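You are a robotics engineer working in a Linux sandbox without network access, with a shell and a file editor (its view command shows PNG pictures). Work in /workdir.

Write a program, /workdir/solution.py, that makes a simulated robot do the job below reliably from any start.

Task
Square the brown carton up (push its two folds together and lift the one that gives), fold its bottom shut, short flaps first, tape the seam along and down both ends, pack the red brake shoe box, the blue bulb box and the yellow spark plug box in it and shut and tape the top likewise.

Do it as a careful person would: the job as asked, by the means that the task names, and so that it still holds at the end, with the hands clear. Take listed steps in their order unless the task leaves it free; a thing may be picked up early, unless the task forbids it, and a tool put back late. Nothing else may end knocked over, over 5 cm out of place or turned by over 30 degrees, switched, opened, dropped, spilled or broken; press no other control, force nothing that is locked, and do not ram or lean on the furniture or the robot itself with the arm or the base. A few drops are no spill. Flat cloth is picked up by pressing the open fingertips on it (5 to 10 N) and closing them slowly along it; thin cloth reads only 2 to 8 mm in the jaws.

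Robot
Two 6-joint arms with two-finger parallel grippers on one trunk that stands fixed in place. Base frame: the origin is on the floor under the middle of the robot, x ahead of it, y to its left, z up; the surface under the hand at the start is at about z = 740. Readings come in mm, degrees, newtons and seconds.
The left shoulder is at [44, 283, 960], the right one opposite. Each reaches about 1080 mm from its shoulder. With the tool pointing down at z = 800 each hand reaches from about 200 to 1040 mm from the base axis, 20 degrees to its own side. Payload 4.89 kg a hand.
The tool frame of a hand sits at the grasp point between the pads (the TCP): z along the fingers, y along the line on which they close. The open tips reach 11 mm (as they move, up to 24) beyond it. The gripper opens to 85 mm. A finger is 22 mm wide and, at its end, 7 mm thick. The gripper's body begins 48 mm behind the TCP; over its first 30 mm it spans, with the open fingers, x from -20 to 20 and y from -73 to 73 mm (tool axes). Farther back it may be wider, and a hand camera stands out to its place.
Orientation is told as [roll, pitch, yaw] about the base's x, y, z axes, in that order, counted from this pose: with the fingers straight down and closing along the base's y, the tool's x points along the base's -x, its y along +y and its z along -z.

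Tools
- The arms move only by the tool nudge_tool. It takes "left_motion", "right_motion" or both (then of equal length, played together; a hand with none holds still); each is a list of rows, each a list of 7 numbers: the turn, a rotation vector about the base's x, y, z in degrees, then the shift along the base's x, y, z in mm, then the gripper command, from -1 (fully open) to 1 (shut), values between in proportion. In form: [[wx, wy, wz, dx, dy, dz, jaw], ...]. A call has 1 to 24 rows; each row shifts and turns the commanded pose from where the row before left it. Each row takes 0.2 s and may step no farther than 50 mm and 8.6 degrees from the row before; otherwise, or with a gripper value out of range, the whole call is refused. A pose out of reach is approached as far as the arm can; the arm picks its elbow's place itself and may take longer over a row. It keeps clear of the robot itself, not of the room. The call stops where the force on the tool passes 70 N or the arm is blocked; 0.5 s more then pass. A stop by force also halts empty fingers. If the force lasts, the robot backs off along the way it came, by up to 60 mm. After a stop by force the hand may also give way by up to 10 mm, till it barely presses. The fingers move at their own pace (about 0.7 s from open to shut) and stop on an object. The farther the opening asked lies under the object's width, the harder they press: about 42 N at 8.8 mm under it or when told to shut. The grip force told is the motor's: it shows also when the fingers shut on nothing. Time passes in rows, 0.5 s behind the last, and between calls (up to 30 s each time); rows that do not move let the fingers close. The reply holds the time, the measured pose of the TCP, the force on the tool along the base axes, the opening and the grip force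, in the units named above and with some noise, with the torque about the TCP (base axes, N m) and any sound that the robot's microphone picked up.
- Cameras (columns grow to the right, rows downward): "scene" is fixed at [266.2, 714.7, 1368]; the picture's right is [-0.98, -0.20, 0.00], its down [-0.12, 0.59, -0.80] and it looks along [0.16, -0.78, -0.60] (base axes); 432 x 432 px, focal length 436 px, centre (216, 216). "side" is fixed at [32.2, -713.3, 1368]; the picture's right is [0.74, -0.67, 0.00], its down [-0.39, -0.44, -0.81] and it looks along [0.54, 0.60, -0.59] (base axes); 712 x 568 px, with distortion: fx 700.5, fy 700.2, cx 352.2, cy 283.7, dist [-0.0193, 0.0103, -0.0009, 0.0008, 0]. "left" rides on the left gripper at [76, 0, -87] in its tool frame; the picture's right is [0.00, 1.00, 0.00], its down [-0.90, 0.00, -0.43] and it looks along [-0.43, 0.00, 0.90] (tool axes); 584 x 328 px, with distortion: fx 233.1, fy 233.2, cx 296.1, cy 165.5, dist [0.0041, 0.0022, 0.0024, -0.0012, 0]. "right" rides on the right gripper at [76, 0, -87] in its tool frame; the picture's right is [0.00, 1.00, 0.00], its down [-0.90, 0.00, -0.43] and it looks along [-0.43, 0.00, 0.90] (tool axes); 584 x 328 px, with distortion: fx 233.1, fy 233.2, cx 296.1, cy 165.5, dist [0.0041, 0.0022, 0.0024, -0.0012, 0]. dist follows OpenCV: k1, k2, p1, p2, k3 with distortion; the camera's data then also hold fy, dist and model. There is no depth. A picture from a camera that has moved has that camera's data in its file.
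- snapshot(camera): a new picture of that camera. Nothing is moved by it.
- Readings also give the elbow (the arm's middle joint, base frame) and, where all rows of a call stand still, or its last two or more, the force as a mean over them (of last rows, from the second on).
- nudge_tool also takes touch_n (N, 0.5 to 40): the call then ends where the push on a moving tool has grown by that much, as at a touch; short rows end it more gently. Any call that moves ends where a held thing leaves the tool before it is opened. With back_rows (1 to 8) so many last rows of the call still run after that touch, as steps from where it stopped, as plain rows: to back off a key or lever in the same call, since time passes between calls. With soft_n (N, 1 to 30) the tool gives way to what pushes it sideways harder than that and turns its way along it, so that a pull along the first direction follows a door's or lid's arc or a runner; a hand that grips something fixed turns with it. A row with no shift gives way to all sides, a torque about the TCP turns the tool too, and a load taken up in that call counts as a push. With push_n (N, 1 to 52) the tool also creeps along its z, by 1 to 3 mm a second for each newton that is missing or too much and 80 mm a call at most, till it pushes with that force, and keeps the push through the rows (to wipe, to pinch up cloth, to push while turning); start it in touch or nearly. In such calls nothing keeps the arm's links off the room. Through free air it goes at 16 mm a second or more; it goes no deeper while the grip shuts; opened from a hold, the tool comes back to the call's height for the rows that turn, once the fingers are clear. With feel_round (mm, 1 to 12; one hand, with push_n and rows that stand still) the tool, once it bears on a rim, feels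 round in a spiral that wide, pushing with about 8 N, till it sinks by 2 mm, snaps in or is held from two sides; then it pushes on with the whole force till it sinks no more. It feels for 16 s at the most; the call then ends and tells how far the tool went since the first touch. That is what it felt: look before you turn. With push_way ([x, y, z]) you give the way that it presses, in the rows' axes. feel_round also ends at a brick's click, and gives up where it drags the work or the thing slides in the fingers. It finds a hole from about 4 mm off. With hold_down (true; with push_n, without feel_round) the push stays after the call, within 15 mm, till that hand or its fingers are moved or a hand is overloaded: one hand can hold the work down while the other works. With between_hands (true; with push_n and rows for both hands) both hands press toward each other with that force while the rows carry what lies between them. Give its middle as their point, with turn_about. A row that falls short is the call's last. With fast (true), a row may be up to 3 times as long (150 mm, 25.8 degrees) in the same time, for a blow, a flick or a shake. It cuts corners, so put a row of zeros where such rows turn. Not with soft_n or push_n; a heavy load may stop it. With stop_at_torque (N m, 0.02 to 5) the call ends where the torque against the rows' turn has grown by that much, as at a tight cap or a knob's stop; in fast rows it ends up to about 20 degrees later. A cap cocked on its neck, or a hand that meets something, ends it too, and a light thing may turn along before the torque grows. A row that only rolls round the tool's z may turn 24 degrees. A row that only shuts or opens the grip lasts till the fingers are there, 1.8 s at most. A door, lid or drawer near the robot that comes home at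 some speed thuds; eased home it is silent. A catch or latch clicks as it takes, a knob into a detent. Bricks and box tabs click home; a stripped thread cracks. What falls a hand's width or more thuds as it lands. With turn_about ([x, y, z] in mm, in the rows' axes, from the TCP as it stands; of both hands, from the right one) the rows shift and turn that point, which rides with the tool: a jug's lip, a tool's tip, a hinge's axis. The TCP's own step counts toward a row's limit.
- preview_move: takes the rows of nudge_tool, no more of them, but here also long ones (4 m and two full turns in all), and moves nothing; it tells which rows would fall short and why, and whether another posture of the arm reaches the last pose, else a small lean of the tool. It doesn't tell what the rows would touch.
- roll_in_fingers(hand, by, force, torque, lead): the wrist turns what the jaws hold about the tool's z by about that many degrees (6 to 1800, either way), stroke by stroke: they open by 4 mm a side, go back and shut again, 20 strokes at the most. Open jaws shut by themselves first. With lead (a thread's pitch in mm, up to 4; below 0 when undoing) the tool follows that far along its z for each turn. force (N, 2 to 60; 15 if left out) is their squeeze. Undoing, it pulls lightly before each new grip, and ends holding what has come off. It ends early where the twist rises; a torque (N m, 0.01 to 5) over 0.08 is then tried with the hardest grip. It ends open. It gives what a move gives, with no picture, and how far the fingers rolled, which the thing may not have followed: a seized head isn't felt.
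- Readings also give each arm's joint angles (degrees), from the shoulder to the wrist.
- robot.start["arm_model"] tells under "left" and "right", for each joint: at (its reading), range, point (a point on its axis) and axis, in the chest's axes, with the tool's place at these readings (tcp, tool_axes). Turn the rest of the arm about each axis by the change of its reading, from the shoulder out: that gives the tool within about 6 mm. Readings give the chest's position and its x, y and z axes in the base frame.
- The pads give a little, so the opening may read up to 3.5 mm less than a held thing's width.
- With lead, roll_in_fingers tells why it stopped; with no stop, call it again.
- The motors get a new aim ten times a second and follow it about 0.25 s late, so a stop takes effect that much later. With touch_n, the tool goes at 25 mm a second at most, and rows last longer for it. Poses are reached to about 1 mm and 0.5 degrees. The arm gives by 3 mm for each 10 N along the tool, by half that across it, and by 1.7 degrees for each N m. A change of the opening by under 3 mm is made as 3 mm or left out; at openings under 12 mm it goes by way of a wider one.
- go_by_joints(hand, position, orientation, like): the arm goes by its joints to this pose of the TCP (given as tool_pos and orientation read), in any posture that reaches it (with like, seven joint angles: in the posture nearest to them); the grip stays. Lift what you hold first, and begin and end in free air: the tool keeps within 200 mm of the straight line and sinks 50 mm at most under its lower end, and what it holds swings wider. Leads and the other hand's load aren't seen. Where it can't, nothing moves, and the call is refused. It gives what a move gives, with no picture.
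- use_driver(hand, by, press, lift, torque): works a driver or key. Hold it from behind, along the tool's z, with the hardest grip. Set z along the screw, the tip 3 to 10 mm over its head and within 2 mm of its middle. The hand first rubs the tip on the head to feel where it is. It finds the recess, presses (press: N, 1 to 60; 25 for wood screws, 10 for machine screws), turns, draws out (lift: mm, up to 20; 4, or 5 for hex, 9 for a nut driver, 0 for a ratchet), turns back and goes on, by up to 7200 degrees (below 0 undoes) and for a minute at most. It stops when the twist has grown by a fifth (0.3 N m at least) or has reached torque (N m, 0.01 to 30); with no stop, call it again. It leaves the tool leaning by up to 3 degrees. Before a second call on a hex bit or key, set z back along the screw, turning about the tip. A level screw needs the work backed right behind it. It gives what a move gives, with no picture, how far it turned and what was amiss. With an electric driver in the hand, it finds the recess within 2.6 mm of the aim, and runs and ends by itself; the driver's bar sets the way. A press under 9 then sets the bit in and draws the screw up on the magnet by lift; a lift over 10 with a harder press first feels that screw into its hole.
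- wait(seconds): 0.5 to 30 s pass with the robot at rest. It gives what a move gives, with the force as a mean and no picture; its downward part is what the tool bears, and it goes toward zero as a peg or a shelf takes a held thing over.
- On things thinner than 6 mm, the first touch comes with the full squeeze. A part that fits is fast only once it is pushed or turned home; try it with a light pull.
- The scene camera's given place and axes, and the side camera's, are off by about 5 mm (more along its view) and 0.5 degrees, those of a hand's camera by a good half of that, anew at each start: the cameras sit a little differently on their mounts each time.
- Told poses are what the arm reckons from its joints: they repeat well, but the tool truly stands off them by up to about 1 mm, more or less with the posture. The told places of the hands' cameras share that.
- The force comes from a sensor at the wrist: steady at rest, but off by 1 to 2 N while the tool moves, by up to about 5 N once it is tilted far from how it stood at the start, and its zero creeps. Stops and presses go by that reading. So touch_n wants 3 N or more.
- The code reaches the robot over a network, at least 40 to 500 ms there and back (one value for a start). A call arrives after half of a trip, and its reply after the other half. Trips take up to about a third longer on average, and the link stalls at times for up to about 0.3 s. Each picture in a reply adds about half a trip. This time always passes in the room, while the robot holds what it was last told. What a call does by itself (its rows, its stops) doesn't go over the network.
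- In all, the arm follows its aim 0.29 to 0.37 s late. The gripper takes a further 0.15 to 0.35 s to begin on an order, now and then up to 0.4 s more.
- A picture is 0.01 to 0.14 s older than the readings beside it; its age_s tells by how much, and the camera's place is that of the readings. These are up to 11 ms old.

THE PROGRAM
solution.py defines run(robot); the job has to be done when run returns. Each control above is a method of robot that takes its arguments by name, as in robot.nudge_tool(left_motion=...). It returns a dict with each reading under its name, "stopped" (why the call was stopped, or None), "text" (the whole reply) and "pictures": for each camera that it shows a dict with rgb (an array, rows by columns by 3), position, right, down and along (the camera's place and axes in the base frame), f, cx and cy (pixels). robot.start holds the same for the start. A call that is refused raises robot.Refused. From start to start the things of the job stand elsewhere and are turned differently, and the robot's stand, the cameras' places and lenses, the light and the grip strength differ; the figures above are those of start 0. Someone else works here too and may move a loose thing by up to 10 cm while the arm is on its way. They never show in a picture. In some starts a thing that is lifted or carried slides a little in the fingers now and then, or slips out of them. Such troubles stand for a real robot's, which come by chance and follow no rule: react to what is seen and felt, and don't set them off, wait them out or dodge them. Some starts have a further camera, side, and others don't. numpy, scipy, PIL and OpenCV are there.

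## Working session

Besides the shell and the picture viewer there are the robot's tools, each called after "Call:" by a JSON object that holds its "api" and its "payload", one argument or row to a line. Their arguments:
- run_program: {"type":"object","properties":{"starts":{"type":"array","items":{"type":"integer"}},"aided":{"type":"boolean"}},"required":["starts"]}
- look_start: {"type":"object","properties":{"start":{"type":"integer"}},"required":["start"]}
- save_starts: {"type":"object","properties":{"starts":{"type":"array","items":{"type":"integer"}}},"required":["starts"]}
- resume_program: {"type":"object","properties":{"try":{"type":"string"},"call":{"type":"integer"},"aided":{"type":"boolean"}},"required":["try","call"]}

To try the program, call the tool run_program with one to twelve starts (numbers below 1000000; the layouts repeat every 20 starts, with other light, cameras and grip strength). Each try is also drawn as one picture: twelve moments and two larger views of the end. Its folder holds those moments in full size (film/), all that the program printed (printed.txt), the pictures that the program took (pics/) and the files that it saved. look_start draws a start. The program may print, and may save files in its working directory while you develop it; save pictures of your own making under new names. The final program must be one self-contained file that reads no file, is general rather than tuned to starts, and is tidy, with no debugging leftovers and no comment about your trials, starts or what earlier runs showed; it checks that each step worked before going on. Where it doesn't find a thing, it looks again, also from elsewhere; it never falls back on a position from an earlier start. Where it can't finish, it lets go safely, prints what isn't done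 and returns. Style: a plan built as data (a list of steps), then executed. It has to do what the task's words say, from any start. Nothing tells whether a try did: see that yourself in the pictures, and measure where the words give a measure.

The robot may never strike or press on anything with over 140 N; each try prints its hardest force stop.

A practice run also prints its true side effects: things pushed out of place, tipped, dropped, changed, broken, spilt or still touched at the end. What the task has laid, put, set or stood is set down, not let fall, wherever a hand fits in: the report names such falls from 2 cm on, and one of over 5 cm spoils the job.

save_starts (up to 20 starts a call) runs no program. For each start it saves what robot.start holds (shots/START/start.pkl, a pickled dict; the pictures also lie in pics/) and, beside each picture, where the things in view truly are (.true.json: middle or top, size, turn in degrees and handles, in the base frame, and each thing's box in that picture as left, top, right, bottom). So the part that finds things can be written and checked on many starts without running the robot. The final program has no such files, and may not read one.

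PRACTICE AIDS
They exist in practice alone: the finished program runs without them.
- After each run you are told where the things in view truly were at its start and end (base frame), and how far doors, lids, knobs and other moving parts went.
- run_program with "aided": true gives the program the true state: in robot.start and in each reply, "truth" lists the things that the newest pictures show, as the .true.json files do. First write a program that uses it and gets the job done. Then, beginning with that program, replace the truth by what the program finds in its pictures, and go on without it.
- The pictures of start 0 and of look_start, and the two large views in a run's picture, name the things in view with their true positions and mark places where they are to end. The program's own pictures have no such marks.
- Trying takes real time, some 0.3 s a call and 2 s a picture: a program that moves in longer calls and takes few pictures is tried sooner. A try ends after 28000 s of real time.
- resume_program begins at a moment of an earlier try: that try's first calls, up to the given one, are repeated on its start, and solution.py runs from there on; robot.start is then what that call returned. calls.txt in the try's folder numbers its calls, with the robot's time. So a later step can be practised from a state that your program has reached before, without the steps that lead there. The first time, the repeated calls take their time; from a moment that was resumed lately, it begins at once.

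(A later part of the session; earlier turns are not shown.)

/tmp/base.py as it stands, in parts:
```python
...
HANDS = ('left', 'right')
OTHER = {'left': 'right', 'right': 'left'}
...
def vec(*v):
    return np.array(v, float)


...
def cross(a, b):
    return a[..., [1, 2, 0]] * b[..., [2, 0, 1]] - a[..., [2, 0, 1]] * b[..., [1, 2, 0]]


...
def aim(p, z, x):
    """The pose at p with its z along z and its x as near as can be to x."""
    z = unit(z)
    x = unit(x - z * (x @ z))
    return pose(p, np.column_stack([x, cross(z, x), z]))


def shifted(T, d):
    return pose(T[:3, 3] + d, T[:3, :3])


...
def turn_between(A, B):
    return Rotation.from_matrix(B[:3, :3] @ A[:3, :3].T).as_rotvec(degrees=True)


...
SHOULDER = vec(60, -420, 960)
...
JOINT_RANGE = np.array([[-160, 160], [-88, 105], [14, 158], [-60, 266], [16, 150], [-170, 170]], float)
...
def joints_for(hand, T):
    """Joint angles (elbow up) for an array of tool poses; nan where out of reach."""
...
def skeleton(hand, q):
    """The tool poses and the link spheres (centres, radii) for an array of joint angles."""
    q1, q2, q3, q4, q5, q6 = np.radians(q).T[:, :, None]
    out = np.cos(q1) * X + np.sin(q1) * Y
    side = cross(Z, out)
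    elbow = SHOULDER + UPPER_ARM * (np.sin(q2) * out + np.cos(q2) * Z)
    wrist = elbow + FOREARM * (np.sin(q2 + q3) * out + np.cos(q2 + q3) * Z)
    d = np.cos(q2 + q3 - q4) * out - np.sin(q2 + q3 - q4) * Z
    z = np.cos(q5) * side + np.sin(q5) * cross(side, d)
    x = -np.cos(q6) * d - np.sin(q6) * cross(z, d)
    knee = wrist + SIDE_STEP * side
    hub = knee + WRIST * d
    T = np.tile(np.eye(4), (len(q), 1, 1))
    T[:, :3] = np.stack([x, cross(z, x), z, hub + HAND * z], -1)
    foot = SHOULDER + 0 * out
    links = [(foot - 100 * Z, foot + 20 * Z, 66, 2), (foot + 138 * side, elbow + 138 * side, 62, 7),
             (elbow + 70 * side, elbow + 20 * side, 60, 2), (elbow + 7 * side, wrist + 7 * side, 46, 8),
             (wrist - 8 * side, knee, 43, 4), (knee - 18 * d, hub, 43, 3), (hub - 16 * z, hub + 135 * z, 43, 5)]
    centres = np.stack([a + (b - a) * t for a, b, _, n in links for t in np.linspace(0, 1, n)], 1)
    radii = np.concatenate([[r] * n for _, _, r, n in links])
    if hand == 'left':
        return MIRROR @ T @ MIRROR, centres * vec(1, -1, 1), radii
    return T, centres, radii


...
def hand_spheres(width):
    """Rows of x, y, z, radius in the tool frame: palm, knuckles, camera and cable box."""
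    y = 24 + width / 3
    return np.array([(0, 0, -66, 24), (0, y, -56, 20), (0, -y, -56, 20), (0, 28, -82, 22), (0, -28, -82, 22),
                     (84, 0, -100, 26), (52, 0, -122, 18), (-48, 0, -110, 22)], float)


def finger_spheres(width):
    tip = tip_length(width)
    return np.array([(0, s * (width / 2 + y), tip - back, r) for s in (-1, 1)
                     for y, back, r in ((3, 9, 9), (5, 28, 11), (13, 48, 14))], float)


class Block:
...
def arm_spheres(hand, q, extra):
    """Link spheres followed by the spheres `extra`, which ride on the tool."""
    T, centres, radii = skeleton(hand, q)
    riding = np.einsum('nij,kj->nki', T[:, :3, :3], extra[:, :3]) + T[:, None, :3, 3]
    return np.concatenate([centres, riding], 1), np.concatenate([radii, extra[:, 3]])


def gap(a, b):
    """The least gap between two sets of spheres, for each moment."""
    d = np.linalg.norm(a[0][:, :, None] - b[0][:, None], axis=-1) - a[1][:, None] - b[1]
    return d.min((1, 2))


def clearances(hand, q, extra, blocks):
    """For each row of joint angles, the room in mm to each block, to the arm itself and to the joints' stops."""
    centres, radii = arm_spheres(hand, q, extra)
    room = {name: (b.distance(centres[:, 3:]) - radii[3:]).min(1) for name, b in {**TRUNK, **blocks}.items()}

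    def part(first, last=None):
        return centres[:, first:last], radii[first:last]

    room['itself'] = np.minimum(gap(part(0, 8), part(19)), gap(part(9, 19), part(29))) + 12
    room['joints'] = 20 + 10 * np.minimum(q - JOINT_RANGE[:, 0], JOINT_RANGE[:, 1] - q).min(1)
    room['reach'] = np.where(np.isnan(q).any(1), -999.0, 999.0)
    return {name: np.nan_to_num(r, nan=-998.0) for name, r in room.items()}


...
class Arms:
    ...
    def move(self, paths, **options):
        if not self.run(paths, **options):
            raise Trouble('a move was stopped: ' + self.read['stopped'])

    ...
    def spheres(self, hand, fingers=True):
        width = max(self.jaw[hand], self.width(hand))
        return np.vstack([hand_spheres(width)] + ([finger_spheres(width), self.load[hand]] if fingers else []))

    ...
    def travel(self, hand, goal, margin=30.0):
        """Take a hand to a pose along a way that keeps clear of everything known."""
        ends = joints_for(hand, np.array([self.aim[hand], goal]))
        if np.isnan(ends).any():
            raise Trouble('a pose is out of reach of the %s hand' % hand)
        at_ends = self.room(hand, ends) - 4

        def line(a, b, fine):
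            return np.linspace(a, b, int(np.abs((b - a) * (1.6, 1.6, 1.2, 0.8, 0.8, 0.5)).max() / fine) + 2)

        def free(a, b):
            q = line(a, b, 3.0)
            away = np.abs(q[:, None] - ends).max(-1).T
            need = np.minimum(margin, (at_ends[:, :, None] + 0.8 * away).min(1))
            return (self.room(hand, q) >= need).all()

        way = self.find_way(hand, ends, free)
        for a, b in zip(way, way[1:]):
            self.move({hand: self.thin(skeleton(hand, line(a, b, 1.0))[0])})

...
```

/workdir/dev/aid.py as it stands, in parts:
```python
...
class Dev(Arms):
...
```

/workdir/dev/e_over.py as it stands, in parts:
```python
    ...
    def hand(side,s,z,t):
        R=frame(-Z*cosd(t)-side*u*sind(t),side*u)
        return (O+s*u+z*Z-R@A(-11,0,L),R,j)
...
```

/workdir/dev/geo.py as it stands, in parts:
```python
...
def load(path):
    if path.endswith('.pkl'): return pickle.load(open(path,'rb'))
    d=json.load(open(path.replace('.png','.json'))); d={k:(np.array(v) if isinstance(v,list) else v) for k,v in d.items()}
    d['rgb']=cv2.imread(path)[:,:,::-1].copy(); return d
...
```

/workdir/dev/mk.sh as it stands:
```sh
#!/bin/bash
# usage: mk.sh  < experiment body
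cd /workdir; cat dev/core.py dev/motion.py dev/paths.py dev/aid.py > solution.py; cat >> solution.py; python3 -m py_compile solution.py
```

View /workdir/runs/030_start14/film.png

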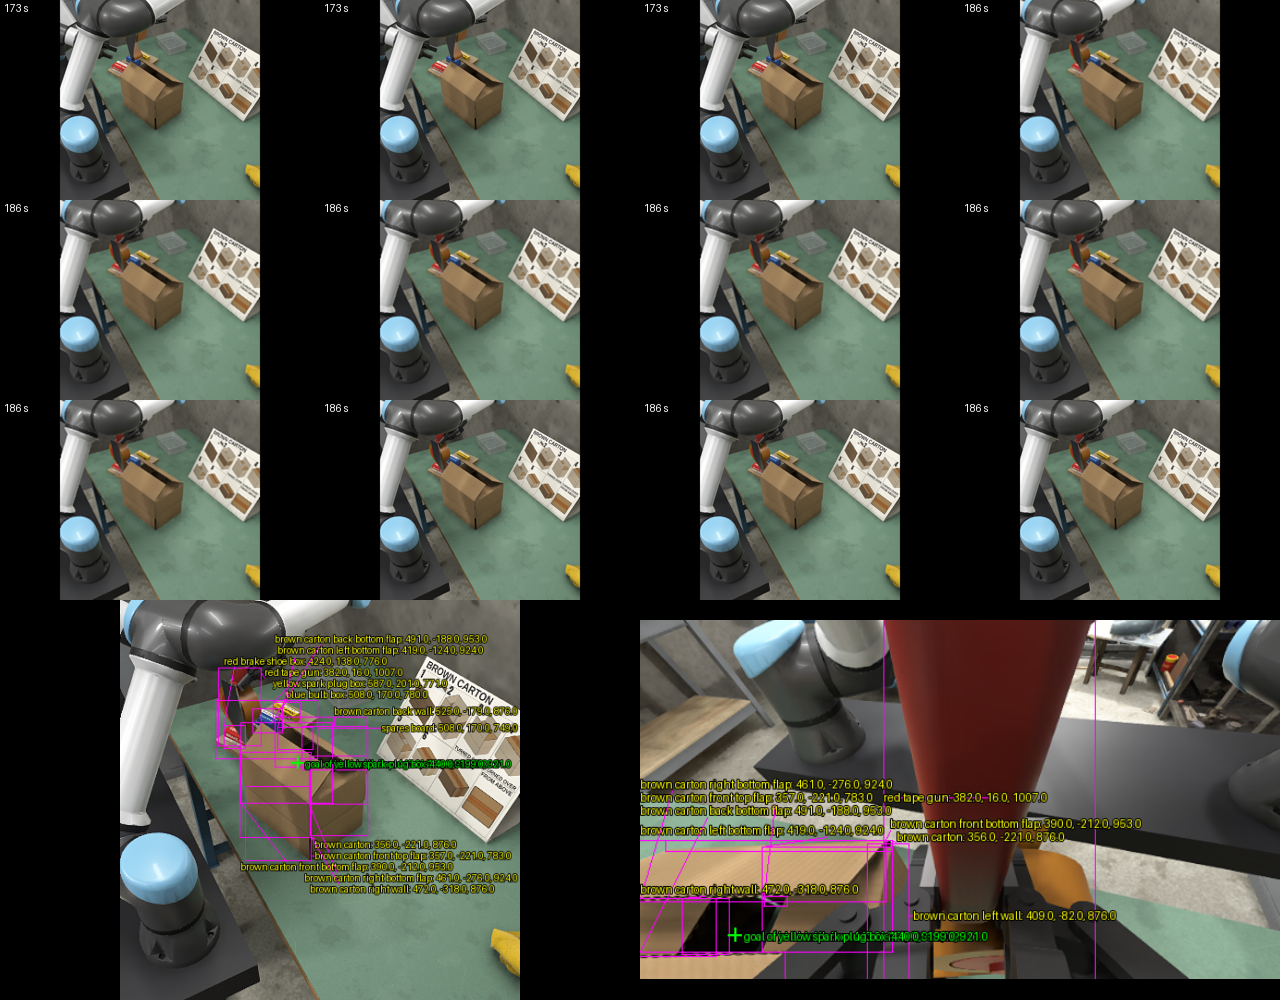

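Call:
{"api": "resume_program", "payload": {
  "try": "024_start14",
  "call": 84,
  "aided": true
}}

```text
start 14: the program crashed; ended at 185 s after 4 calls; force stops 0; side effects: parcel gun is still touched; picture: runs/031_start14/film.png
truly, at the start (base frame, mm): brown carton middle [433.0, -199.0, 742.0], turned -92.0 degrees; red brake shoe box middle [424.0, 138.0, 776.0], turned 115.0 degrees; brown carton inside top [388.0, -197.0, 828.0], turned -92.0 degrees; blue bulb box middle [508.0, 170.0, 780.0], turned 111.0 degrees; yellow spark plug box middle [587.0, 201.0, 771.0], turned 108.0 degrees; spares board middle [508.0, 170.0, 749.0], turned 111.0 degrees; brown carton back top flap middle [520.0, -372.0, 752.0], turned to 0.0 degrees (shut 90.0, open 0.0); brown carton right top flap middle [515.0, -407.0, 745.0], turned to -0.0 degrees (shut 90.0, open 0.0); brown carton back wall middle [426.0, -368.0, 752.0], turned to 178.0 degrees (shut 90.0, open 0.0); brown carton right wall middle [425.0, -404.0, 745.0], turned to 2.0 degrees (shut 90.0, open 0.0); brown carton front top flap middle [526.0, -202.0, 742.0], turned to 0.0 degrees (shut 90.0, open 0.0); brown carton left top flap middle [524.0, -167.0, 749.0], turned to 0.0 degrees (shut 90.0, open 0.0); water tub middle [816.0, 250.0, 767.0], turned -90.0 degrees; brown carton left wall middle [434.0, -163.0, 749.0], turned to 2.0 degrees (shut 90.0, open 0.0); brown carton back bottom flap middle [333.0, -365.0, 752.0], turned to 0.0 degrees (shut 90.0, open 0.0); brown carton right bottom flap middle [335.0, -400.0, 745.0], turned to -0.0 degrees (shut 90.0, open 0.0)
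truly, at the end (base frame, mm): brown carton middle [356.0, -221.0, 876.0], turned -75.0 degrees; red brake shoe box middle [424.0, 138.0, 776.0], turned 115.0 degrees; brown carton inside top [440.0, -199.0, 921.0], turned -75.0 degrees; blue bulb box middle [508.0, 170.0, 780.0], turned 111.0 degrees; yellow spark plug box middle [587.0, 201.0, 771.0], turned 108.0 degrees; red tape gun middle [382.0, 16.0, 1007.0], turned -76.0 degrees; brown carton left bottom flap middle [419.0, -124.0, 924.0], turned to 88.8 degrees (shut 90.0, open 0.0); brown carton left wall middle [409.0, -82.0, 876.0], turned to 89.1 degrees (shut 90.0, open 0.0); brown carton front bottom flap middle [390.0, -212.0, 953.0], turned to 53.1 degrees (shut 90.0, open 0.0); brown carton back bottom flap middle [491.0, -188.0, 953.0], turned to 53.1 degrees (shut 90.0, open 0.0); brown carton left top flap middle [409.0, -82.0, 787.0], turned to -0.0 degrees (shut 90.0, open 0.0); brown carton back wall middle [525.0, -179.0, 876.0], turned to 90.9 degrees (shut 90.0, open 0.0); brown carton right bottom flap middle [461.0, -276.0, 924.0], turned to 88.9 degrees (shut 90.0, open 0.0); brown carton front top flap middle [357.0, -221.0, 783.0], turned to 0.6 degrees (shut 90.0, open 0.0); spares board middle [508.0, 170.0, 749.0], turned 111.0 degrees; brown carton right wall middle [472.0, -318.0, 876.0], turned to 89.1 degrees (shut 90.0, open 0.0)
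truly, parts that move: brown carton back top flap turns from 90 (shut) to 0 (open) degrees: 0 at the start, 0 to 0 on the way, 0 at the end; brown carton right top flap turns from 90 (shut) to 0 (open) degrees: -0 at the start, -0 to -0 on the way, -0 at the end; brown carton back wall turns from 90 (shut) to 0 (open) degrees: 178 at the start, 90.9 to 178 on the way, 90.9 at the end; brown carton right wall turns from 90 (shut) to 0 (open) degrees: 2 at the start, 2 to 89.1 on the way, 89.1 at the end; brown carton front top flap turns from 90 (shut) to 0 (open) degrees: 0 at the start, 0 to 0.6 on the way, 0.6 at the end; brown carton left top flap turns from 90 (shut) to 0 (open) degrees: 0 at the start, 0 to 0 on the way, -0 at the end; brown carton left wall turns from 90 (shut) to 0 (open) degrees: 2 at the start, 2 to 89.1 on the way, 89.1 at the end; brown carton back bottom flap turns from 90 (shut) to 0 (open) degrees: 0 at the start, 0 to 53.1 on the way, 53.1 at the end
grip [-6.2, -3.6, -0.2] [-0.2, -0.2, 0.1, 1.0, -0.2, -0.4, -1.8, -0.1]
   OFF t=185 {'left': [0.0, 0.0]} {'left': [65.0, -7.0, 0.0, 123.0, 163.6, 124.2, -24.2]} ['left hand out of reach, approached as far as the arm can: row 20 (row 20: the arm would meet the other arm; short by 9.0 mm and 7.0 degrees)']
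Traceback (most recent call last):
  File "solution.py", line 487, in run
    b.travel('left',shifted(hold,70*Z)); b.move({'left':shifted(hold,3*Z)},step=8); rep('hold0'); b.move({'left':shifted(hold,-7*Z)},step=3); rep('hold')
    ~~~~~~~~^^^^^^^^^^^^^^^^^^^^^^^^^^^
  File "solution.py", line 329, in travel
    self.move({hand: self.thin(skeleton(hand, line(a, b, 1.0))[0])})
    ~~~~~~~~~^^^^^^^^^^^^^^^^^^^^^^^^^^^^^^^^^^^^^^^^^^^^^^^^^^^^^^^
  File "solution.py", line 286, in move
    raise Trouble('a move was stopped: ' + self.read['stopped'])
<run_path>.Trouble: a move was stopped: a pose was out of reach
```

```bash
cd /workdir; tail -5 runs/031_start14/calls.txt; cat > /tmp/b.py <<'E'
import re,pickle
def probe(b,h,goal,out):
    q=np.linspace(joints_for(h,b.aim[h]),goal,25); P=skeleton(h,q)[0]
    rows=[[float(x) for x in (*turn_between(A,B),*(B-A)[:3,3],-0.5)] for A,B in zip(P,P[1:])]
    try: t=b.robot.preview_move(**{h+'_motion':rows})['text']
    except Exception as e: t='ERR '+str(e)
    out.append((h,q,joints_for(OTHER[h],b.aim[OTHER[h]]),t))
def run(robot):
    b=Dev(robot); rng=np.random.default_rng(1); out=[]
    b.move({'left':shifted(b.aim['left'],vec(0,60,40))})
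    for rep in range(3):
      for h in HANDS:
        o=OTHER[h]; still=arm_spheres(o,joints_for(o,b.aim[o][None]),b.spheres(o)); q0=joints_for(h,b.aim[h]); n=0
        while n<25:
            g=q0+rng.normal(0,(25,20,20,30,20,40))
            if (g<JOINT_RANGE[:,0]).any() or (g>JOINT_RANGE[:,1]).any(): continue
            if gap(arm_spheres(h,g[None],b.spheres(h)),still)[0]<0: probe(b,h,g,out); n+=1
      if rep==0: b.move({'right':shifted(b.aim['right'],200*Z)}); b.travel('left',aim((500,250,1050),-Z,-X),60)
      if rep==1: b.travel('right',shifted(b.aim['right'],vec(60,-300,0)),60); b.travel('left',aim((450,0,1000),-Z,-X),60)
      pickle.dump(out,open('probe.pkl','wb'))
    print(out[0][3])
E
dev/mk.sh < /tmp/b.py
```

```text
84 174.0 s wait
85 174.4 s snapshot
86 176.6 s nudge_tool
87 179.2 s nudge_tool
88 185.2 s nudge_tool
```

Call:
{"api": "resume_program", "payload": {
  "try": "031_start14",
  "call": 87,
  "aided": true
}}

```text
start 14: the program crashed; ended at 199 s after 52 calls; force stops 0; side effects: parcel gun is still touched; picture: runs/032_start14/film.png
truly, at the start (base frame, mm): brown carton middle [433.0, -199.0, 742.0], turned -92.0 degrees; red brake shoe box middle [424.0, 138.0, 776.0], turned 115.0 degrees; brown carton inside top [388.0, -197.0, 828.0], turned -92.0 degrees; blue bulb box middle [508.0, 170.0, 780.0], turned 111.0 degrees; yellow spark plug box middle [587.0, 201.0, 771.0], turned 108.0 degrees; spares board middle [508.0, 170.0, 749.0], turned 111.0 degrees; brown carton back top flap middle [520.0, -372.0, 752.0], turned to 0.0 degrees (shut 90.0, open 0.0); brown carton right top flap middle [515.0, -407.0, 745.0], turned to -0.0 degrees (shut 90.0, open 0.0); brown carton back wall middle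 [426.0, -368.0, 752.0], turned to 178.0 degrees (shut 90.0, open 0.0); brown carton right wall middle [425.0, -404.0, 745.0], turned to 2.0 degrees (shut 90.0, open 0.0); brown carton front top flap middle [526.0, -202.0, 742.0], turned to 0.0 degrees (shut 90.0, open 0.0); brown carton left top flap middle [524.0, -167.0, 749.0], turned to 0.0 degrees (shut 90.0, open 0.0); water tub middle [816.0, 250.0, 767.0], turned -90.0 degrees; brown carton left wall middle [434.0, -163.0, 749.0], turned to 2.0 degrees (shut 90.0, open 0.0); brown carton back bottom flap middle [333.0, -365.0, 752.0], turned to 0.0 degrees (shut 90.0, open 0.0); brown carton right bottom flap middle [335.0, -400.0, 745.0], turned to -0.0 degrees (shut 90.0, open 0.0)
truly, at the end (base frame, mm): brown carton middle [356.0, -221.0, 876.0], turned -75.0 degrees; red brake shoe box middle [424.0, 138.0, 776.0], turned 115.0 degrees; blue bulb box middle [508.0, 170.0, 780.0], turned 111.0 degrees; yellow spark plug box middle [587.0, 201.0, 771.0], turned 108.0 degrees; red tape gun middle [382.0, 16.0, 1196.0], turned -77.0 degrees; brown carton left bottom flap middle [419.0, -124.0, 924.0], turned to 88.8 degrees (shut 90.0, open 0.0); brown carton front bottom flap middle [390.0, -212.0, 953.0], turned to 53.1 degrees (shut 90.0, open 0.0); brown carton left wall middle [409.0, -82.0, 876.0], turned to 89.1 degrees (shut 90.0, open 0.0); brown carton back bottom flap middle [491.0, -188.0, 953.0], turned to 53.1 degrees (shut 90.0, open 0.0); brown carton left top flap middle [409.0, -82.0, 787.0], turned to -0.0 degrees (shut 90.0, open 0.0); brown carton right bottom flap middle [461.0, -276.0, 924.0], turned to 88.9 degrees (shut 90.0, open 0.0); brown carton back wall middle [525.0,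 -179.0, 876.0], turned to 90.9 degrees (shut 90.0, open 0.0); brown carton front top flap middle [357.0, -221.0, 783.0], turned to 0.6 degrees (shut 90.0, open 0.0); brown carton right wall middle [472.0, -318.0, 876.0], turned to 89.1 degrees (shut 90.0, open 0.0); spares board middle [508.0, 170.0, 749.0], turned 111.0 degrees
truly, parts that move: brown carton back top flap turns from 90 (shut) to 0 (open) degrees: 0 at the start, 0 to 0 on the way, 0 at the end; brown carton right top flap turns from 90 (shut) to 0 (open) degrees: -0 at the start, -0 to -0 on the way, -0 at the end; brown carton back wall turns from 90 (shut) to 0 (open) degrees: 178 at the start, 90.9 to 178 on the way, 90.9 at the end; brown carton right wall turns from 90 (shut) to 0 (open) degrees: 2 at the start, 2 to 89.1 on the way, 89.1 at the end; brown carton front top flap turns from 90 (shut) to 0 (open) degrees: 0 at the start, 0 to 0.6 on the way, 0.6 at the end; brown carton left top flap turns from 90 (shut) to 0 (open) degrees: 0 at the start, 0 to 0 on the way, -0 at the end; brown carton left wall turns from 90 (shut) to 0 (open) degrees: 2 at the start, 2 to 89.1 on the way, 89.1 at the end; brown carton back bottom flap turns from 90 (shut) to 0 (open) degrees: 0 at the start, 0 to 53.1 on the way, 53.1 at the end
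   OFF t=199 {'right': [0.0, 0.0]} {'right': [31.5, 54.3, 0.0, 1.2, -7.9, 77.1, 11.2]} ['right hand out of reach, approached as far as the arm can: row 5 (row 5: joint 3 at its end (1 is at the shoulder); short by 11.0 mm and 0.0 degrees)']
Traceback (most recent call last):
  File "solution.py", line 492, in run
    if rep==0: b.move({'right':shifted(b.aim['right'],200*Z)}); b.travel('left',aim((500,250,1050),-Z,-X),60)
               ~~~~~~^^^^^^^^^^^^^^^^^^^^^^^^^^^^^^^^^^^^^^^^^
  File "solution.py", line 286, in move
    raise Trouble('a move was stopped: ' + self.read['stopped'])
<run_path>.Trouble: a move was stopped: a pose was out of reach
```

```bash
cd /workdir; cat > /tmp/t.py <<'E'
exec(open('/tmp/base.py').read())
import pickle,re
out=pickle.load(open('runs/032_start14/probe.pkl','rb'))
print(out[0][3][:600])
names=['foot']*2+['upper']*7+['elbow']*2+['fore']*8+['wrist']*4+['knee']*3+['hub']*5+['palm','kn','kn','bk','bk','cam','cam','cable']+['fing']*6
for h,q,qo,t in out:
    m=re.search(r'row (\d+): ([^;]*); short by ([\d.]+)',t)
    if not m: print(h,'none',t[:80]); continue
    i=int(m[1]); ex=lambda hh:np.vstack([hand_spheres(22 if hh=='right' else 64),finger_spheres(22 if hh=='right' else 64)])
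    a=arm_spheres(h,q[i-1:i+1],ex(h)); o=arm_spheres(OTHER[h],qo[None],ex(OTHER[h]))
    d=np.linalg.norm(a[0][:,:,None]-o[0][:,None],axis=-1)-a[1][:,None]-o[1]; k=np.unravel_index(d[1].argmin(),d[1].shape)
    if 'other' in m[2]: print(h,i,m[3],d.min((1,2)).round(),names[k[0]],k[0],names[k[1]],k[1])
    else: print('     ',h,i,m[2],{n:int(v[1]) for n,v in clearances(h,q[i-1:i+1],ex(h),{}).items() if v[1]<60},int(d[1].min()))
E
python3 /tmp/t.py
```

```text
Traceback (most recent call last):
  File "/tmp/t.py", line 3, in <module>
    out=pickle.load(open('runs/032_start14/probe.pkl','rb'))
                    ~~~~^^^^^^^^^^^^^^^^^^^^^^^^^^^^^^^^^^^
FileNotFoundError: [Errno 2] No such file or directory: 'runs/032_start14/probe.pkl'
```

```bash
cd /workdir; python3 - <<'E'
s=open('/tmp/b.py').read()
s=s.replace("      if rep==0: b.move({'right':shifted(b.aim['right'],200*Z)}); b.travel('left',aim((500,250,1050),-Z,-X),60)\n","      pickle.dump(out,open('probe.pkl','wb'))\n      if rep==0: b.move({'right':shifted(b.aim['right'],150*Z)}); b.travel('left',aim((500,350,1050),-Z,-X),60)\n")
open('/tmp/b.py','w').write(s)
E
dev/mk.sh < /tmp/b.py
```

```text
(no output)
```

Call:
{"api": "resume_program", "payload": {
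  "try": "031_start14",
  "call": 87
}}

```text
start 14: the program ran to its end; ended at 249 s after 157 calls; force stops 0; side effects: parcel gun is still touched; picture: runs/033_start14/film.png
truly, at the start (base frame, mm): brown carton middle [433.0, -199.0, 742.0], turned -92.0 degrees; red brake shoe box middle [424.0, 138.0, 776.0], turned 115.0 degrees; brown carton inside top [388.0, -197.0, 828.0], turned -92.0 degrees; blue bulb box middle [508.0, 170.0, 780.0], turned 111.0 degrees; yellow spark plug box middle [587.0, 201.0, 771.0], turned 108.0 degrees; spares board middle [508.0, 170.0, 749.0], turned 111.0 degrees; brown carton back top flap middle [520.0, -372.0, 752.0], turned to 0.0 degrees (shut 90.0, open 0.0); brown carton right top flap middle [515.0, -407.0, 745.0], turned to -0.0 degrees (shut 90.0, open 0.0); brown carton back wall middle [426.0, -368.0, 752.0], turned to 178.0 degrees (shut 90.0, open 0.0); brown carton right wall middle [425.0, -404.0, 745.0], turned to 2.0 degrees (shut 90.0, open 0.0); brown carton front top flap middle [526.0, -202.0, 742.0], turned to 0.0 degrees (shut 90.0, open 0.0); brown carton left top flap middle [524.0, -167.0, 749.0], turned to 0.0 degrees (shut 90.0, open 0.0); water tub middle [816.0, 250.0, 767.0], turned -90.0 degrees; brown carton left wall middle [434.0, -163.0, 749.0], turned to 2.0 degrees (shut 90.0, open 0.0); brown carton back bottom flap middle [333.0, -365.0, 752.0], turned to 0.0 degrees (shut 90.0, open 0.0); brown carton right bottom flap middle [335.0, -400.0, 745.0], turned to -0.0 degrees (shut 90.0, open 0.0)
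truly, at the end (base frame, mm): brown carton middle [356.0, -221.0, 876.0], turned -75.0 degrees; red brake shoe box middle [424.0, 138.0, 776.0], turned 115.0 degrees; blue bulb box middle [508.0, 170.0, 780.0], turned 111.0 degrees; yellow spark plug box middle [587.0, 201.0, 771.0], turned 108.0 degrees; red tape gun middle [458.0, -280.0, 1163.0], turned 8.0 degrees; brown carton left bottom flap middle [419.0, -124.0, 924.0], turned to 88.8 degrees (shut 90.0, open 0.0); brown carton left wall middle [409.0, -82.0, 876.0], turned to 89.1 degrees (shut 90.0, open 0.0); brown carton back bottom flap middle [491.0, -188.0, 953.0], turned to 53.1 degrees (shut 90.0, open 0.0); brown carton front bottom flap middle [390.0, -212.0, 953.0], turned to 53.1 degrees (shut 90.0, open 0.0); brown carton back wall middle [525.0, -179.0, 876.0], turned to 90.9 degrees (shut 90.0, open 0.0); brown carton left top flap middle [409.0, -82.0, 787.0], turned to -0.0 degrees (shut 90.0, open 0.0); brown carton right bottom flap middle [461.0, -276.0, 924.0], turned to 88.9 degrees (shut 90.0, open 0.0); spares board middle [508.0, 170.0, 749.0], turned 111.0 degrees; brown carton right wall middle [472.0, -318.0, 876.0], turned to 89.1 degrees (shut 90.0, open 0.0); brown carton front top flap middle [357.0, -221.0, 783.0], turned to 0.6 degrees (shut 90.0, open 0.0); brown carton right top flap middle [472.0, -318.0, 787.0], turned to -0.0 degrees (shut 90.0, open 0.0)
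truly, parts that move: brown carton back top flap turns from 90 (shut) to 0 (open) degrees: 0 at the start, 0 to 0 on the way, 0 at the end; brown carton right top flap turns from 90 (shut) to 0 (open) degrees: -0 at the start, -0 to -0 on the way, -0 at the end; brown carton back wall turns from 90 (shut) to 0 (open) degrees: 178 at the start, 90.9 to 178 on the way, 90.9 at the end; brown carton right wall turns from 90 (shut) to 0 (open) degrees: 2 at the start, 2 to 89.1 on the way, 89.1 at the end; brown carton front top flap turns from 90 (shut) to 0 (open) degrees: 0 at the start, 0 to 0.6 on the way, 0.6 at the end; brown carton left top flap turns from 90 (shut) to 0 (open) degrees: 0 at the start, 0 to 0 on the way, -0 at the end; brown carton left wall turns from 90 (shut) to 0 (open) degrees: 2 at the start, 2 to 89.1 on the way, 89.1 at the end; brown carton back bottom flap turns from 90 (shut) to 0 (open) degrees: 0 at the start, 0 to 53.1 on the way, 53.1 at the end
left hand would fall short: row 18, 19, 20, 21, 22, 23, 24 (row 18: the arm would meet the other arm; short by 7.0 mm and 1.0 degrees; no clear posture reaches the last pose from here; it does with the tool turned by [-11.0, -10.0, 4.0] degrees about the base axes)
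```

```bash
cd /workdir; sed -i 's/032_/033_/' /tmp/t.py; python3 /tmp/t.py | sort | awk '{printf "%s | ", $0} NR%3==0{print ""}' | cut -c1-330
```

```text
      right 17 the arm would meet the robot's body {'itself': 12} 57 |       right 17 the arm would meet the robot's body {'itself': 1} -2 | left 10 9.0 [41. 32.] kn 32 upper 8 | 
left 11 15.0 [ -0. -12.] fing 44 upper 6 | left 11 7.0 [43. 35.] fing 44 upper 8 | left 11 8.0 [43. 35.] fing 44 upper 8 | 
left 13 10.0 [13.  5.] kn 32 upper 6 | left 13 13.0 [48. 29.] hub 26 upper 7 | left 13 19.0 [ -4. -24.] hub 26 hub 28 | 
left 14 9.0 [28. 18.] cam 36 upper 6 | left 15 10.0 [6. 1.] fing 44 upper 6 | left 15 5.0 [31. 27.] cam 36 upper 8 | 
left 16 12.0 [-18. -15.] kn 32 cam 36 | left 16 14.0 [-30. -35.] fing 43 hub 29 | left 16 5.0 [-27. -30.] fing 43 hub 28 | 
left 16 6.0 [52. 40.] hub 26 upper 8 | left 16 9.0 [-40. -32.] kn 32 cam 36 | left 17 13.0 [ 4. -6.] hub 26 cable 38 | 
left 17 15.0 [20. 11.] cam 36 upper 6 | left 17 20.0 [-46. -53.] hub 29 hub 30 | left 17 21.0 [-21. -35.] kn 33 hub 29 | 
left 17 9.0 [-46. -39.] hub 30 cam 37 | left 18 14.0 [27.  8.] kn 33 upper 6 | left 18 7.0 [  2. -15.] kn 33 upper 4 | 
left 18 7.0 [25. 21.] fing 44 upper 6 | left 19 11.0 [ -4. -19.] hub 26 upper 6 | left 19 11.0 [38. 27.] hub 27 upper 8 | 
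left 19 12.0 [-16. -32.] fing 40 hub 29 | left 19 13.0 [-31. -23.] kn 32 cam 36 | left 19 13.0 [38. 28.] wrist 22 upper 8 | 
left 19 14.0 [26. 15.] hub 26 upper 6 | left 19 4.0 [8. 3.] fing 42 wrist 22 | left 19 9.0 [43. 36.] hub 26 upper 7 | 
left 20 11.0 [ -5. -11.] fing 42 fore 15 | left 20 15.0 [ -5. -16.] hub 27 hub 29 | left 20 15.0 [ -6. -23.] kn 33 upper 6 | 
left 20 6.0 [-44. -46.] hub 30 kn 33 | left 20 9.0 [17.  5.] knee 23 bk 34 | left 21 10.0 [ -2. -17.] hub 26 upper 5 | 
left 21 11.0 [ 3. -9.] kn 33 hub 28 | left 21 11.0 [-0. -8.] hub 26 hub 27 | left 21 13.0 [ -9. -19.] fing 41 hub 28 | 
left 21 17.0 [ -6. -18.] cam 36 upper 5 | left 21 19.0 [ -7. -25.] kn 33 upper 4 | left 21 6.0 [17.  8.] hub 27 bk 34 | 
left 21 8.0 [31. 19.] hub 26 upper 8 | left 22 12.0 [-41. -39.] hub 28 fing 41 | left 22 3.0 [ 1. -8.] hub 27 hub 28 | 
left 22 3.0 [12.  1.] kn 33 hub 28 | left 22 7.0 [-47. -39.] hub 30 fing 42 | left 22 9.0 [ -2. -13.] hub 26 upper 4 | 
left 22 9.0 [-13. -22.] fing 39 hub 30 | left 22 9.0 [13.  2.] kn 33 hub 28 | left 23 11.0 [14.  3.] cam 36 upper 6 | 
left 23 12.0 [-29. -32.] cam 36 cam 37 | left 23 13.0 [ 3. -2.] bk 35 fing 42 | left 23 14.0 [-53. -41.] kn 32 hub 28 | 
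left 23 9.0 [ -5. -13.] hub 26 upper 5 | left 24 4.0 [  1. -10.] hub 26 upper 6 | left 24 9.0 [ 2. -8.] cable 38 hub 26 | 
left 24 9.0 [ 8. -5.] cam 36 upper 3 | left 7 16.0 [26. 12.] fing 44 upper 7 | left 8 14.0 [22. 12.] cam 36 upper 8 | 
left hand would fall short: row 18, 19, 20, 21, 22, 23, 24 (row 18: the arm would meet the other arm; short by 7.0 mm and 1.0 degrees; no clear posture reaches the last pose from here; it does with the tool turned by [-11.0, -10.0, 4.0] degrees about the base axes) | left none every row is in reach | left none every row is in re
left none every row is in reach | left none every row is in reach | left none every row is in reach | 
left none every row is in reach | left none every row is in reach | left none every row is in reach | 
left none every row is in reach | left none every row is in reach | left none every row is in reach | 
left none every row is in reach | left none every row is in reach | left none every row is in reach | 
right 10 12.0 [30. 25.] upper 8 cam 36 | right 10 5.0 [32. 26.] upper 8 cam 36 | right 11 10.0 [34. 29.] upper 8 cam 36 | 
right 11 16.0 [23. 17.] upper 8 cam 36 | right 11 9.0 [  4. -15.] hub 28 hub 27 | right 11 9.0 [-1. -5.] fing 39 cable 38 | 
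right 12 11.0 [35. 31.] upper 8 cam 36 | right 12 14.0 [ -8. -26.] hub 28 hub 28 | right 12 14.0 [27. 13.] fing 42 fore 18 | 
right 12 6.0 [  4. -15.] cam 36 hub 28 | right 12 9.0 [21. 16.] fore 14 fing 39 | right 13 10.0 [  1. -14.] hub 29 hub 26 | 
right 13 10.0 [43. 39.] upper 7 fing 44 | right 13 12.0 [31. 26.] upper 8 cam 36 | right 13 18.0 [ 3. -4.] knee 24 knee 23 | 
right 13 20.0 [-41. -35.] kn 32 hub 28 | right 13 23.0 [ -2. -16.] fore 15 fing 39 | right 13 23.0 [ -6. -12.] knee 24 knee 23 | 
right 13 5.0 [ 4. -1.] knee 23 knee 23 | right 13 7.0 [ 0. -9.] knee 24 knee 23 | right 14 5.0 [  2. -14.] hub 27 hub 26 | 
right 14 8.0 [24. 20.] upper 8 cam 36 | right 15 10.0 [  3. -12.] hub 30 knee 25 | right 15 10.0 [ 3. -8.] hub 26 wrist 22 | 
right 15 12.0 [ -6. -21.] hub 29 hub 28 | right 15 16.0 [ 8. -6.] hub 26 bk 35 | right 15 6.0 [ 7. -6.] hub 26 wrist 22 | 
right 16 15.0 [-15. -25.] cam 36 hub 27 | right 16 20.0 [ -0. -13.] fore 15 fing 39 | right 16 8.0 [  0. -12.] knee 25 hub 26 | 
right 16 8.0 [2. 3.] knee 23 knee 23 | right 16 8.0 [20.  3.] cable 38 upper 6 | right 17 12.0 [ 3. -5.] hub 26 wrist 22 | 
right 17 13.0 [-17. -25.] fing 41 cable 38 | right 17 5.0 [-2. -1.] fing 42 cable 38 | right 18 3.0 [13. -4.] hub 26 kn 33 | 
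right 18 4.0 [18.  5.] hub 26 kn 33 | right 19 4.0 [ 2. -8.] hub 26 hub 26 | right 20 10.0 [30. 11.] fing 42 upper 7 | 
right 20 11.0 [30. 24.] fore 13 cam 36 | right 20 15.0 [42. 35.] cam 36 upper 7 | right 20 3.0 [ -4. -14.] cable 38 hub 28 | 
right 20 3.0 [7. 0.] hub 26 hub 29 | right 20 6.0 [ -2. -14.] knee 24 hub 26 | right 21 14.0 [27.  8.] hub 27 upper 7 | 
right 21 17.0 [  0. -19.] cam 36 upper 7 | right 21 3.0 [9. 3.] hub 26 hub 26 | right 21 5.0 [-2. -8.] knee 25 knee 23 | 
right 21 7.0 [36. 22.] cam 36 upper 7 | right 21 7.0 [8. 3.] hub 26 wrist 22 | right 22 18.0 [12.  2.] cable 38 upper 2 | 
right 22 8.0 [ -2. -10.] hub 27 hub 26 | right 22 8.0 [-36. -30.] hub 30 cam 37 | right 23 7.0 [10. -4.] cam 36 upper 3 | 
right 24 10.0 [ -6. -12.] hub 28 knee 25 | right 24 11.0 [11. -7.] hub 26 upper 5 | right 24 14.0 [-16. -15.] knee 23 cable 38 | 
right 24 4.0 [ -6. -14.] cam 36 hub 27 | right 24 4.0 [-1. -2.] fing 39 hub 27 | right 8 22.0 [32.  6.] kn 32 wrist 19 | 
right 8 9.0 [  6. -21.] bk 34 hub 28 | right 9 10.0 [29. 21.] upper 8 cam 36 | right 9 4.0 [31.  8.] hub 26 kn 33 | 
right none every row is in reach | right none every row is in reach | right none every row is in reach | 
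right none every row is in reach | right none every row is in reach | right none every row is in reach | 
right none every row is in reach | right none every row is in reach | right none every row is in reach | 
right none every row is in reach | 
```

```bash
cd /workdir; cat > /tmp/t.py <<'E'
exec(open('/tmp/base.py').read())
import pickle,re
out=pickle.load(open('runs/033_start14/probe.pkl','rb'))
def frame(h,q):
    q1,q2,q3=np.radians(q[:3]); o=np.cos(q1)*X+np.sin(q1)*Y; s=cross(Z,o); u=np.sin(q2)*o+np.cos(q2)*Z
    M=vec(1,-1,1) if h=='left' else vec(1,1,1)
    return (SHOULDER+425*u)*M,u*M,s*M,cross(u,s)*M
for h,q,qo,t in out:
    m=re.search(r'row (\d+): ([^;]*); short by ([\d.]+)',t)
    if not m or 'other' not in m[2]: continue
    i=int(m[1]); ex=lambda hh:np.vstack([hand_spheres(22 if hh=='right' else 64),finger_spheres(22 if hh=='right' else 64)])
    a=arm_spheres(h,q[i:i+1],ex(h)); o=arm_spheres(OTHER[h],qo[None],ex(OTHER[h]))
    d=(np.linalg.norm(a[0][:,:,None]-o[0][:,None],axis=-1)-a[1][:,None]-o[1])[0]; k=np.unravel_index(d.argmin(),d.shape)
    if d.min()>15:
        if k[0]<k[1]: e,u,s,w=frame(h,q[i]); p=o[0][0,k[1]]; r=o[1][k[1]]; hh=h
        else: e,u,s,w=frame(OTHER[h],qo); p=a[0][0,k[0]]; r=a[1][k[0]]; hh=OTHER[h]
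        print(hh[0],int(d.min()),max(k),int(r),[int((p-e)@v) for v in (u,s,w)],end=' | ')
E
python3 /tmp/t.py
```

```text
r 20 44 14 [-160, 185, -82] | r 35 44 14 [-31, 196, -89] | r 31 32 20 [-26, 206, -86] | r 26 36 26 [-2, 233, -63] | r 27 22 43 [5, 258, -54] | r 34 44 14 [-26, 190, -93] | r 30 36 26 [54, 238, -32] | r 26 36 26 [58, 227, -39] | r 26 36 26 [61, 219, -50] | r 16 36 26 [75, 184, -56] | r 39 44 14 [-38, 204, -88] | r 21 36 26 [67, 204, -54] | r 24 36 26 [59, 225, -36] | r 29 36 26 [56, 232, -40] | r 19 36 26 [74, 184, -62] | r 23 36 26 [98, 99, -55] | r 16 39 9 [50, 76, -176] | l 35 36 26 [-41, 256, -18] | l 22 36 26 [-70, 233, -55] | r 36 26 43 [-79, 270, -48] | r 40 26 43 [-13, 256, -82] | r 29 26 43 [-59, 214, -109] | r 19 26 43 [27, 225, -83] | r 26 27 43 [1, 247, -72] | r 17 36 26 [-121, 161, -100] | 
```

```bash
cd /workdir; python3 - <<'E'
s=open('dev/core.py').read()
s=s.replace("""(foot + 138 * side, elbow + 138 * side, 62, 7),
             (elbow + 70 * side""","""(foot + 138 * side, elbow + 138 * side, 62, 7),
             (elbow + 175 * side + (foot - elbow) / 28, elbow, 72, 1),
             (elbow + 70 * side""")
s=s.replace("gap(part(0, 8), part(19)), gap(part(9, 19), part(29)))","gap(part(0, 8), part(20)), gap(part(10, 20), part(30)))")
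open('dev/core.py','w').write(s)
s=open('dev/motion.py').read()
s=s.replace("if np.isnan(ends).any():","if not (np.abs(ends[1] - JOINT_RANGE.mean(1)) <= np.ptp(JOINT_RANGE, axis=1) / 2).all():")
open('dev/motion.py','w').write(s)
E
cat dev/core.py dev/motion.py dev/paths.py > /tmp/base.py; python3 /tmp/s2.py | cut -c1-150
```

```text
22 255 400 -220 [((60, -120, 60, 0), 28), ((85, -120, 60, 0), 28)] [((-85, -120, 15, 0), 61), ((-85, 135, 15, 0), 60)]
22 255 460 -220 [((60, -120, 60, 0), 28), ((85, -120, 60, 0), 28)] [((-85, -120, 15, 0), 61), ((-85, 135, 15, 0), 60)]
22 255 400 -320 [((60, -120, 60, 0), 15), ((60, -120, 60, 1), 15)] [((-85, -120, 15, 0), 61), ((-85, -135, 15, 0), 60)]
22 255 460 -320 [((60, -120, 60, 0), 24), ((85, -120, 60, 0), 12)] [((-85, -120, 15, 0), 61), ((-85, -135, 15, 0), 60)]
22 255 520 -260 [((60, -120, 60, 0), 13), ((30, -120, 60, 0), 12)] [((-85, -120, 15, 0), 61), ((-85, -135, 15, 0), 60)]
22 270 400 -220 [((30, -30, 45, 1), 28), ((30, -30, 45, 0), 28)] [((-85, -120, 15, 0), 61), ((-85, 135, 15, 0), 60)]
22 270 460 -220 [((60, -45, 60, 0), 22), ((85, -45, 45, 1), 17)] [((-85, -120, 15, 0), 61), ((-85, 135, 15, 0), 60)]
22 270 400 -320 [((30, -55, 45, 0), 13), ((30, -55, 45, 1), 13)] [((-85, -120, 15, 0), 61), ((-85, 135, 15, 0), 60)]
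22 270 460 -320 [((0, -55, 60, 0), 20), ((0, -55, 60, 1), 15)] [((-85, -120, 15, 0), 61), ((-85, 135, 15, 0), 60)]
22 270 520 -260 [((30, -120, 60, 1), 7), ((30, -120, 60, 0), 7)] [((-85, -120, 15, 0), 61), ((-85, 135, 15, 0), 60)]
22 285 400 -220 [((30, -55, 60, 0), 19), ((0, -55, 60, 0), 16)] [((-85, -120, 15, 0), 61), ((-85, 135, 15, 0), 60)]
22 285 460 -220 [((0, -55, 60, 0), 27), ((30, -55, 60, 0), 23)] [((-85, -120, 15, 0), 61), ((-85, -135, 15, 0), 60)]
22 285 400 -320 [((60, -120, 60, 1), -20), ((60, -120, 60, 0), -20)] [((-85, 135, 15, 0), 60), ((-85, -150, 15, 0), 59)]
22 285 460 -320 [((85, -120, 60, 1), -9), ((85, -120, 60, 0), -9)] [((-85, 135, 15, 0), 60), ((-85, -150, 15, 0), 59)]
22 285 520 -260 [((0, -55, 45, 1), 9), ((0, -55, 45, 0), 9)] [((-85, 135, 15, 0), 60), ((-85, -150, 15, 0), 59)]
40 255 400 -220 [((60, 0, 30, 1), 29), ((60, 0, 30, 0), 29)] [((-85, -120, 15, 0), 61), ((-85, 135, 15, 0), 60)]
40 255 460 -220 [((85, -30, 45, 0), 30), ((60, -120, 60, 0), 28)] [((-85, -120, 15, 0), 61), ((-85, 135, 15, 0), 60)]
40 255 400 -320 [((60, -45, 30, 0), 21), ((60, -45, 30, 1), 21)] [((-85, -120, 15, 0), 61), ((-85, -135, 15, 0), 60)]
40 255 460 -320 [((85, -120, 60, 0), 28), ((60, -120, 60, 0), 28)] [((-85, -120, 15, 0), 61), ((-85, -135, 15, 0), 60)]
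40 255 520 -260 [((60, -120, 45, 0), 32), ((60, -120, 60, 0), 28)] [((-85, -120, 15, 0), 61), ((-85, -135, 15, 0), 60)]
40 270 400 -220 [((85, -45, 30, 0), 29), ((85, -45, 30, 1), 29)] [((-85, -120, 15, 0), 61), ((-85, 135, 15, 0), 60)]
40 270 460 -220 [((85, -55, 30, 0), 44), ((85, -55, 30, 1), 44)] [((-85, -120, 15, 0), 61), ((-85, 135, 15, 0), 60)]
40 270 400 -320 [((30, -55, 45, 0), 14), ((30, -55, 45, 1), 14)] [((-85, -120, 15, 0), 61), ((-85, 135, 15, 0), 60)]
40 270 460 -320 [((0, -55, 45, 1), 36), ((0, -55, 45, 0), 31)] [((-85, -120, 15, 0), 61), ((-85, 135, 15, 0), 60)]
40 270 520 -260 [((30, -55, 45, 1), 42), ((60, -55, 45, 1), 41)] [((-85, -120, 15, 0), 61), ((-85, 135, 15, 0), 60)]
40 285 400 -220 [((30, -55, 60, 0), 19), ((0, -55, 60, 0), 16)] [((-85, -120, 15, 0), 61), ((-85, 135, 15, 0), 60)]
40 285 460 -220 [((0, -55, 60, 0), 27), ((30, -55, 60, 0), 23)] [((-85, -120, 15, 0), 61), ((-85, -135, 15, 0), 60)]
40 285 400 -320 [((85, 135, 60, 0), 8), ((85, 135, 60, 1), 8)] [((-85, -135, 15, 0), 60), ((-85, 135, 15, 0), 60)]
40 285 460 -320 [((85, 135, 60, 0), 0), ((85, 135, 60, 1), 0)] [((-85, -120, 15, 0), 61), ((-85, -135, 15, 0), 60)]
40 285 520 -260 [((0, -55, 45, 1), 16), ((0, -55, 45, 0), 16)] [((-85, -120, 15, 0), 61), ((-85, -135, 15, 0), 60)]
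```

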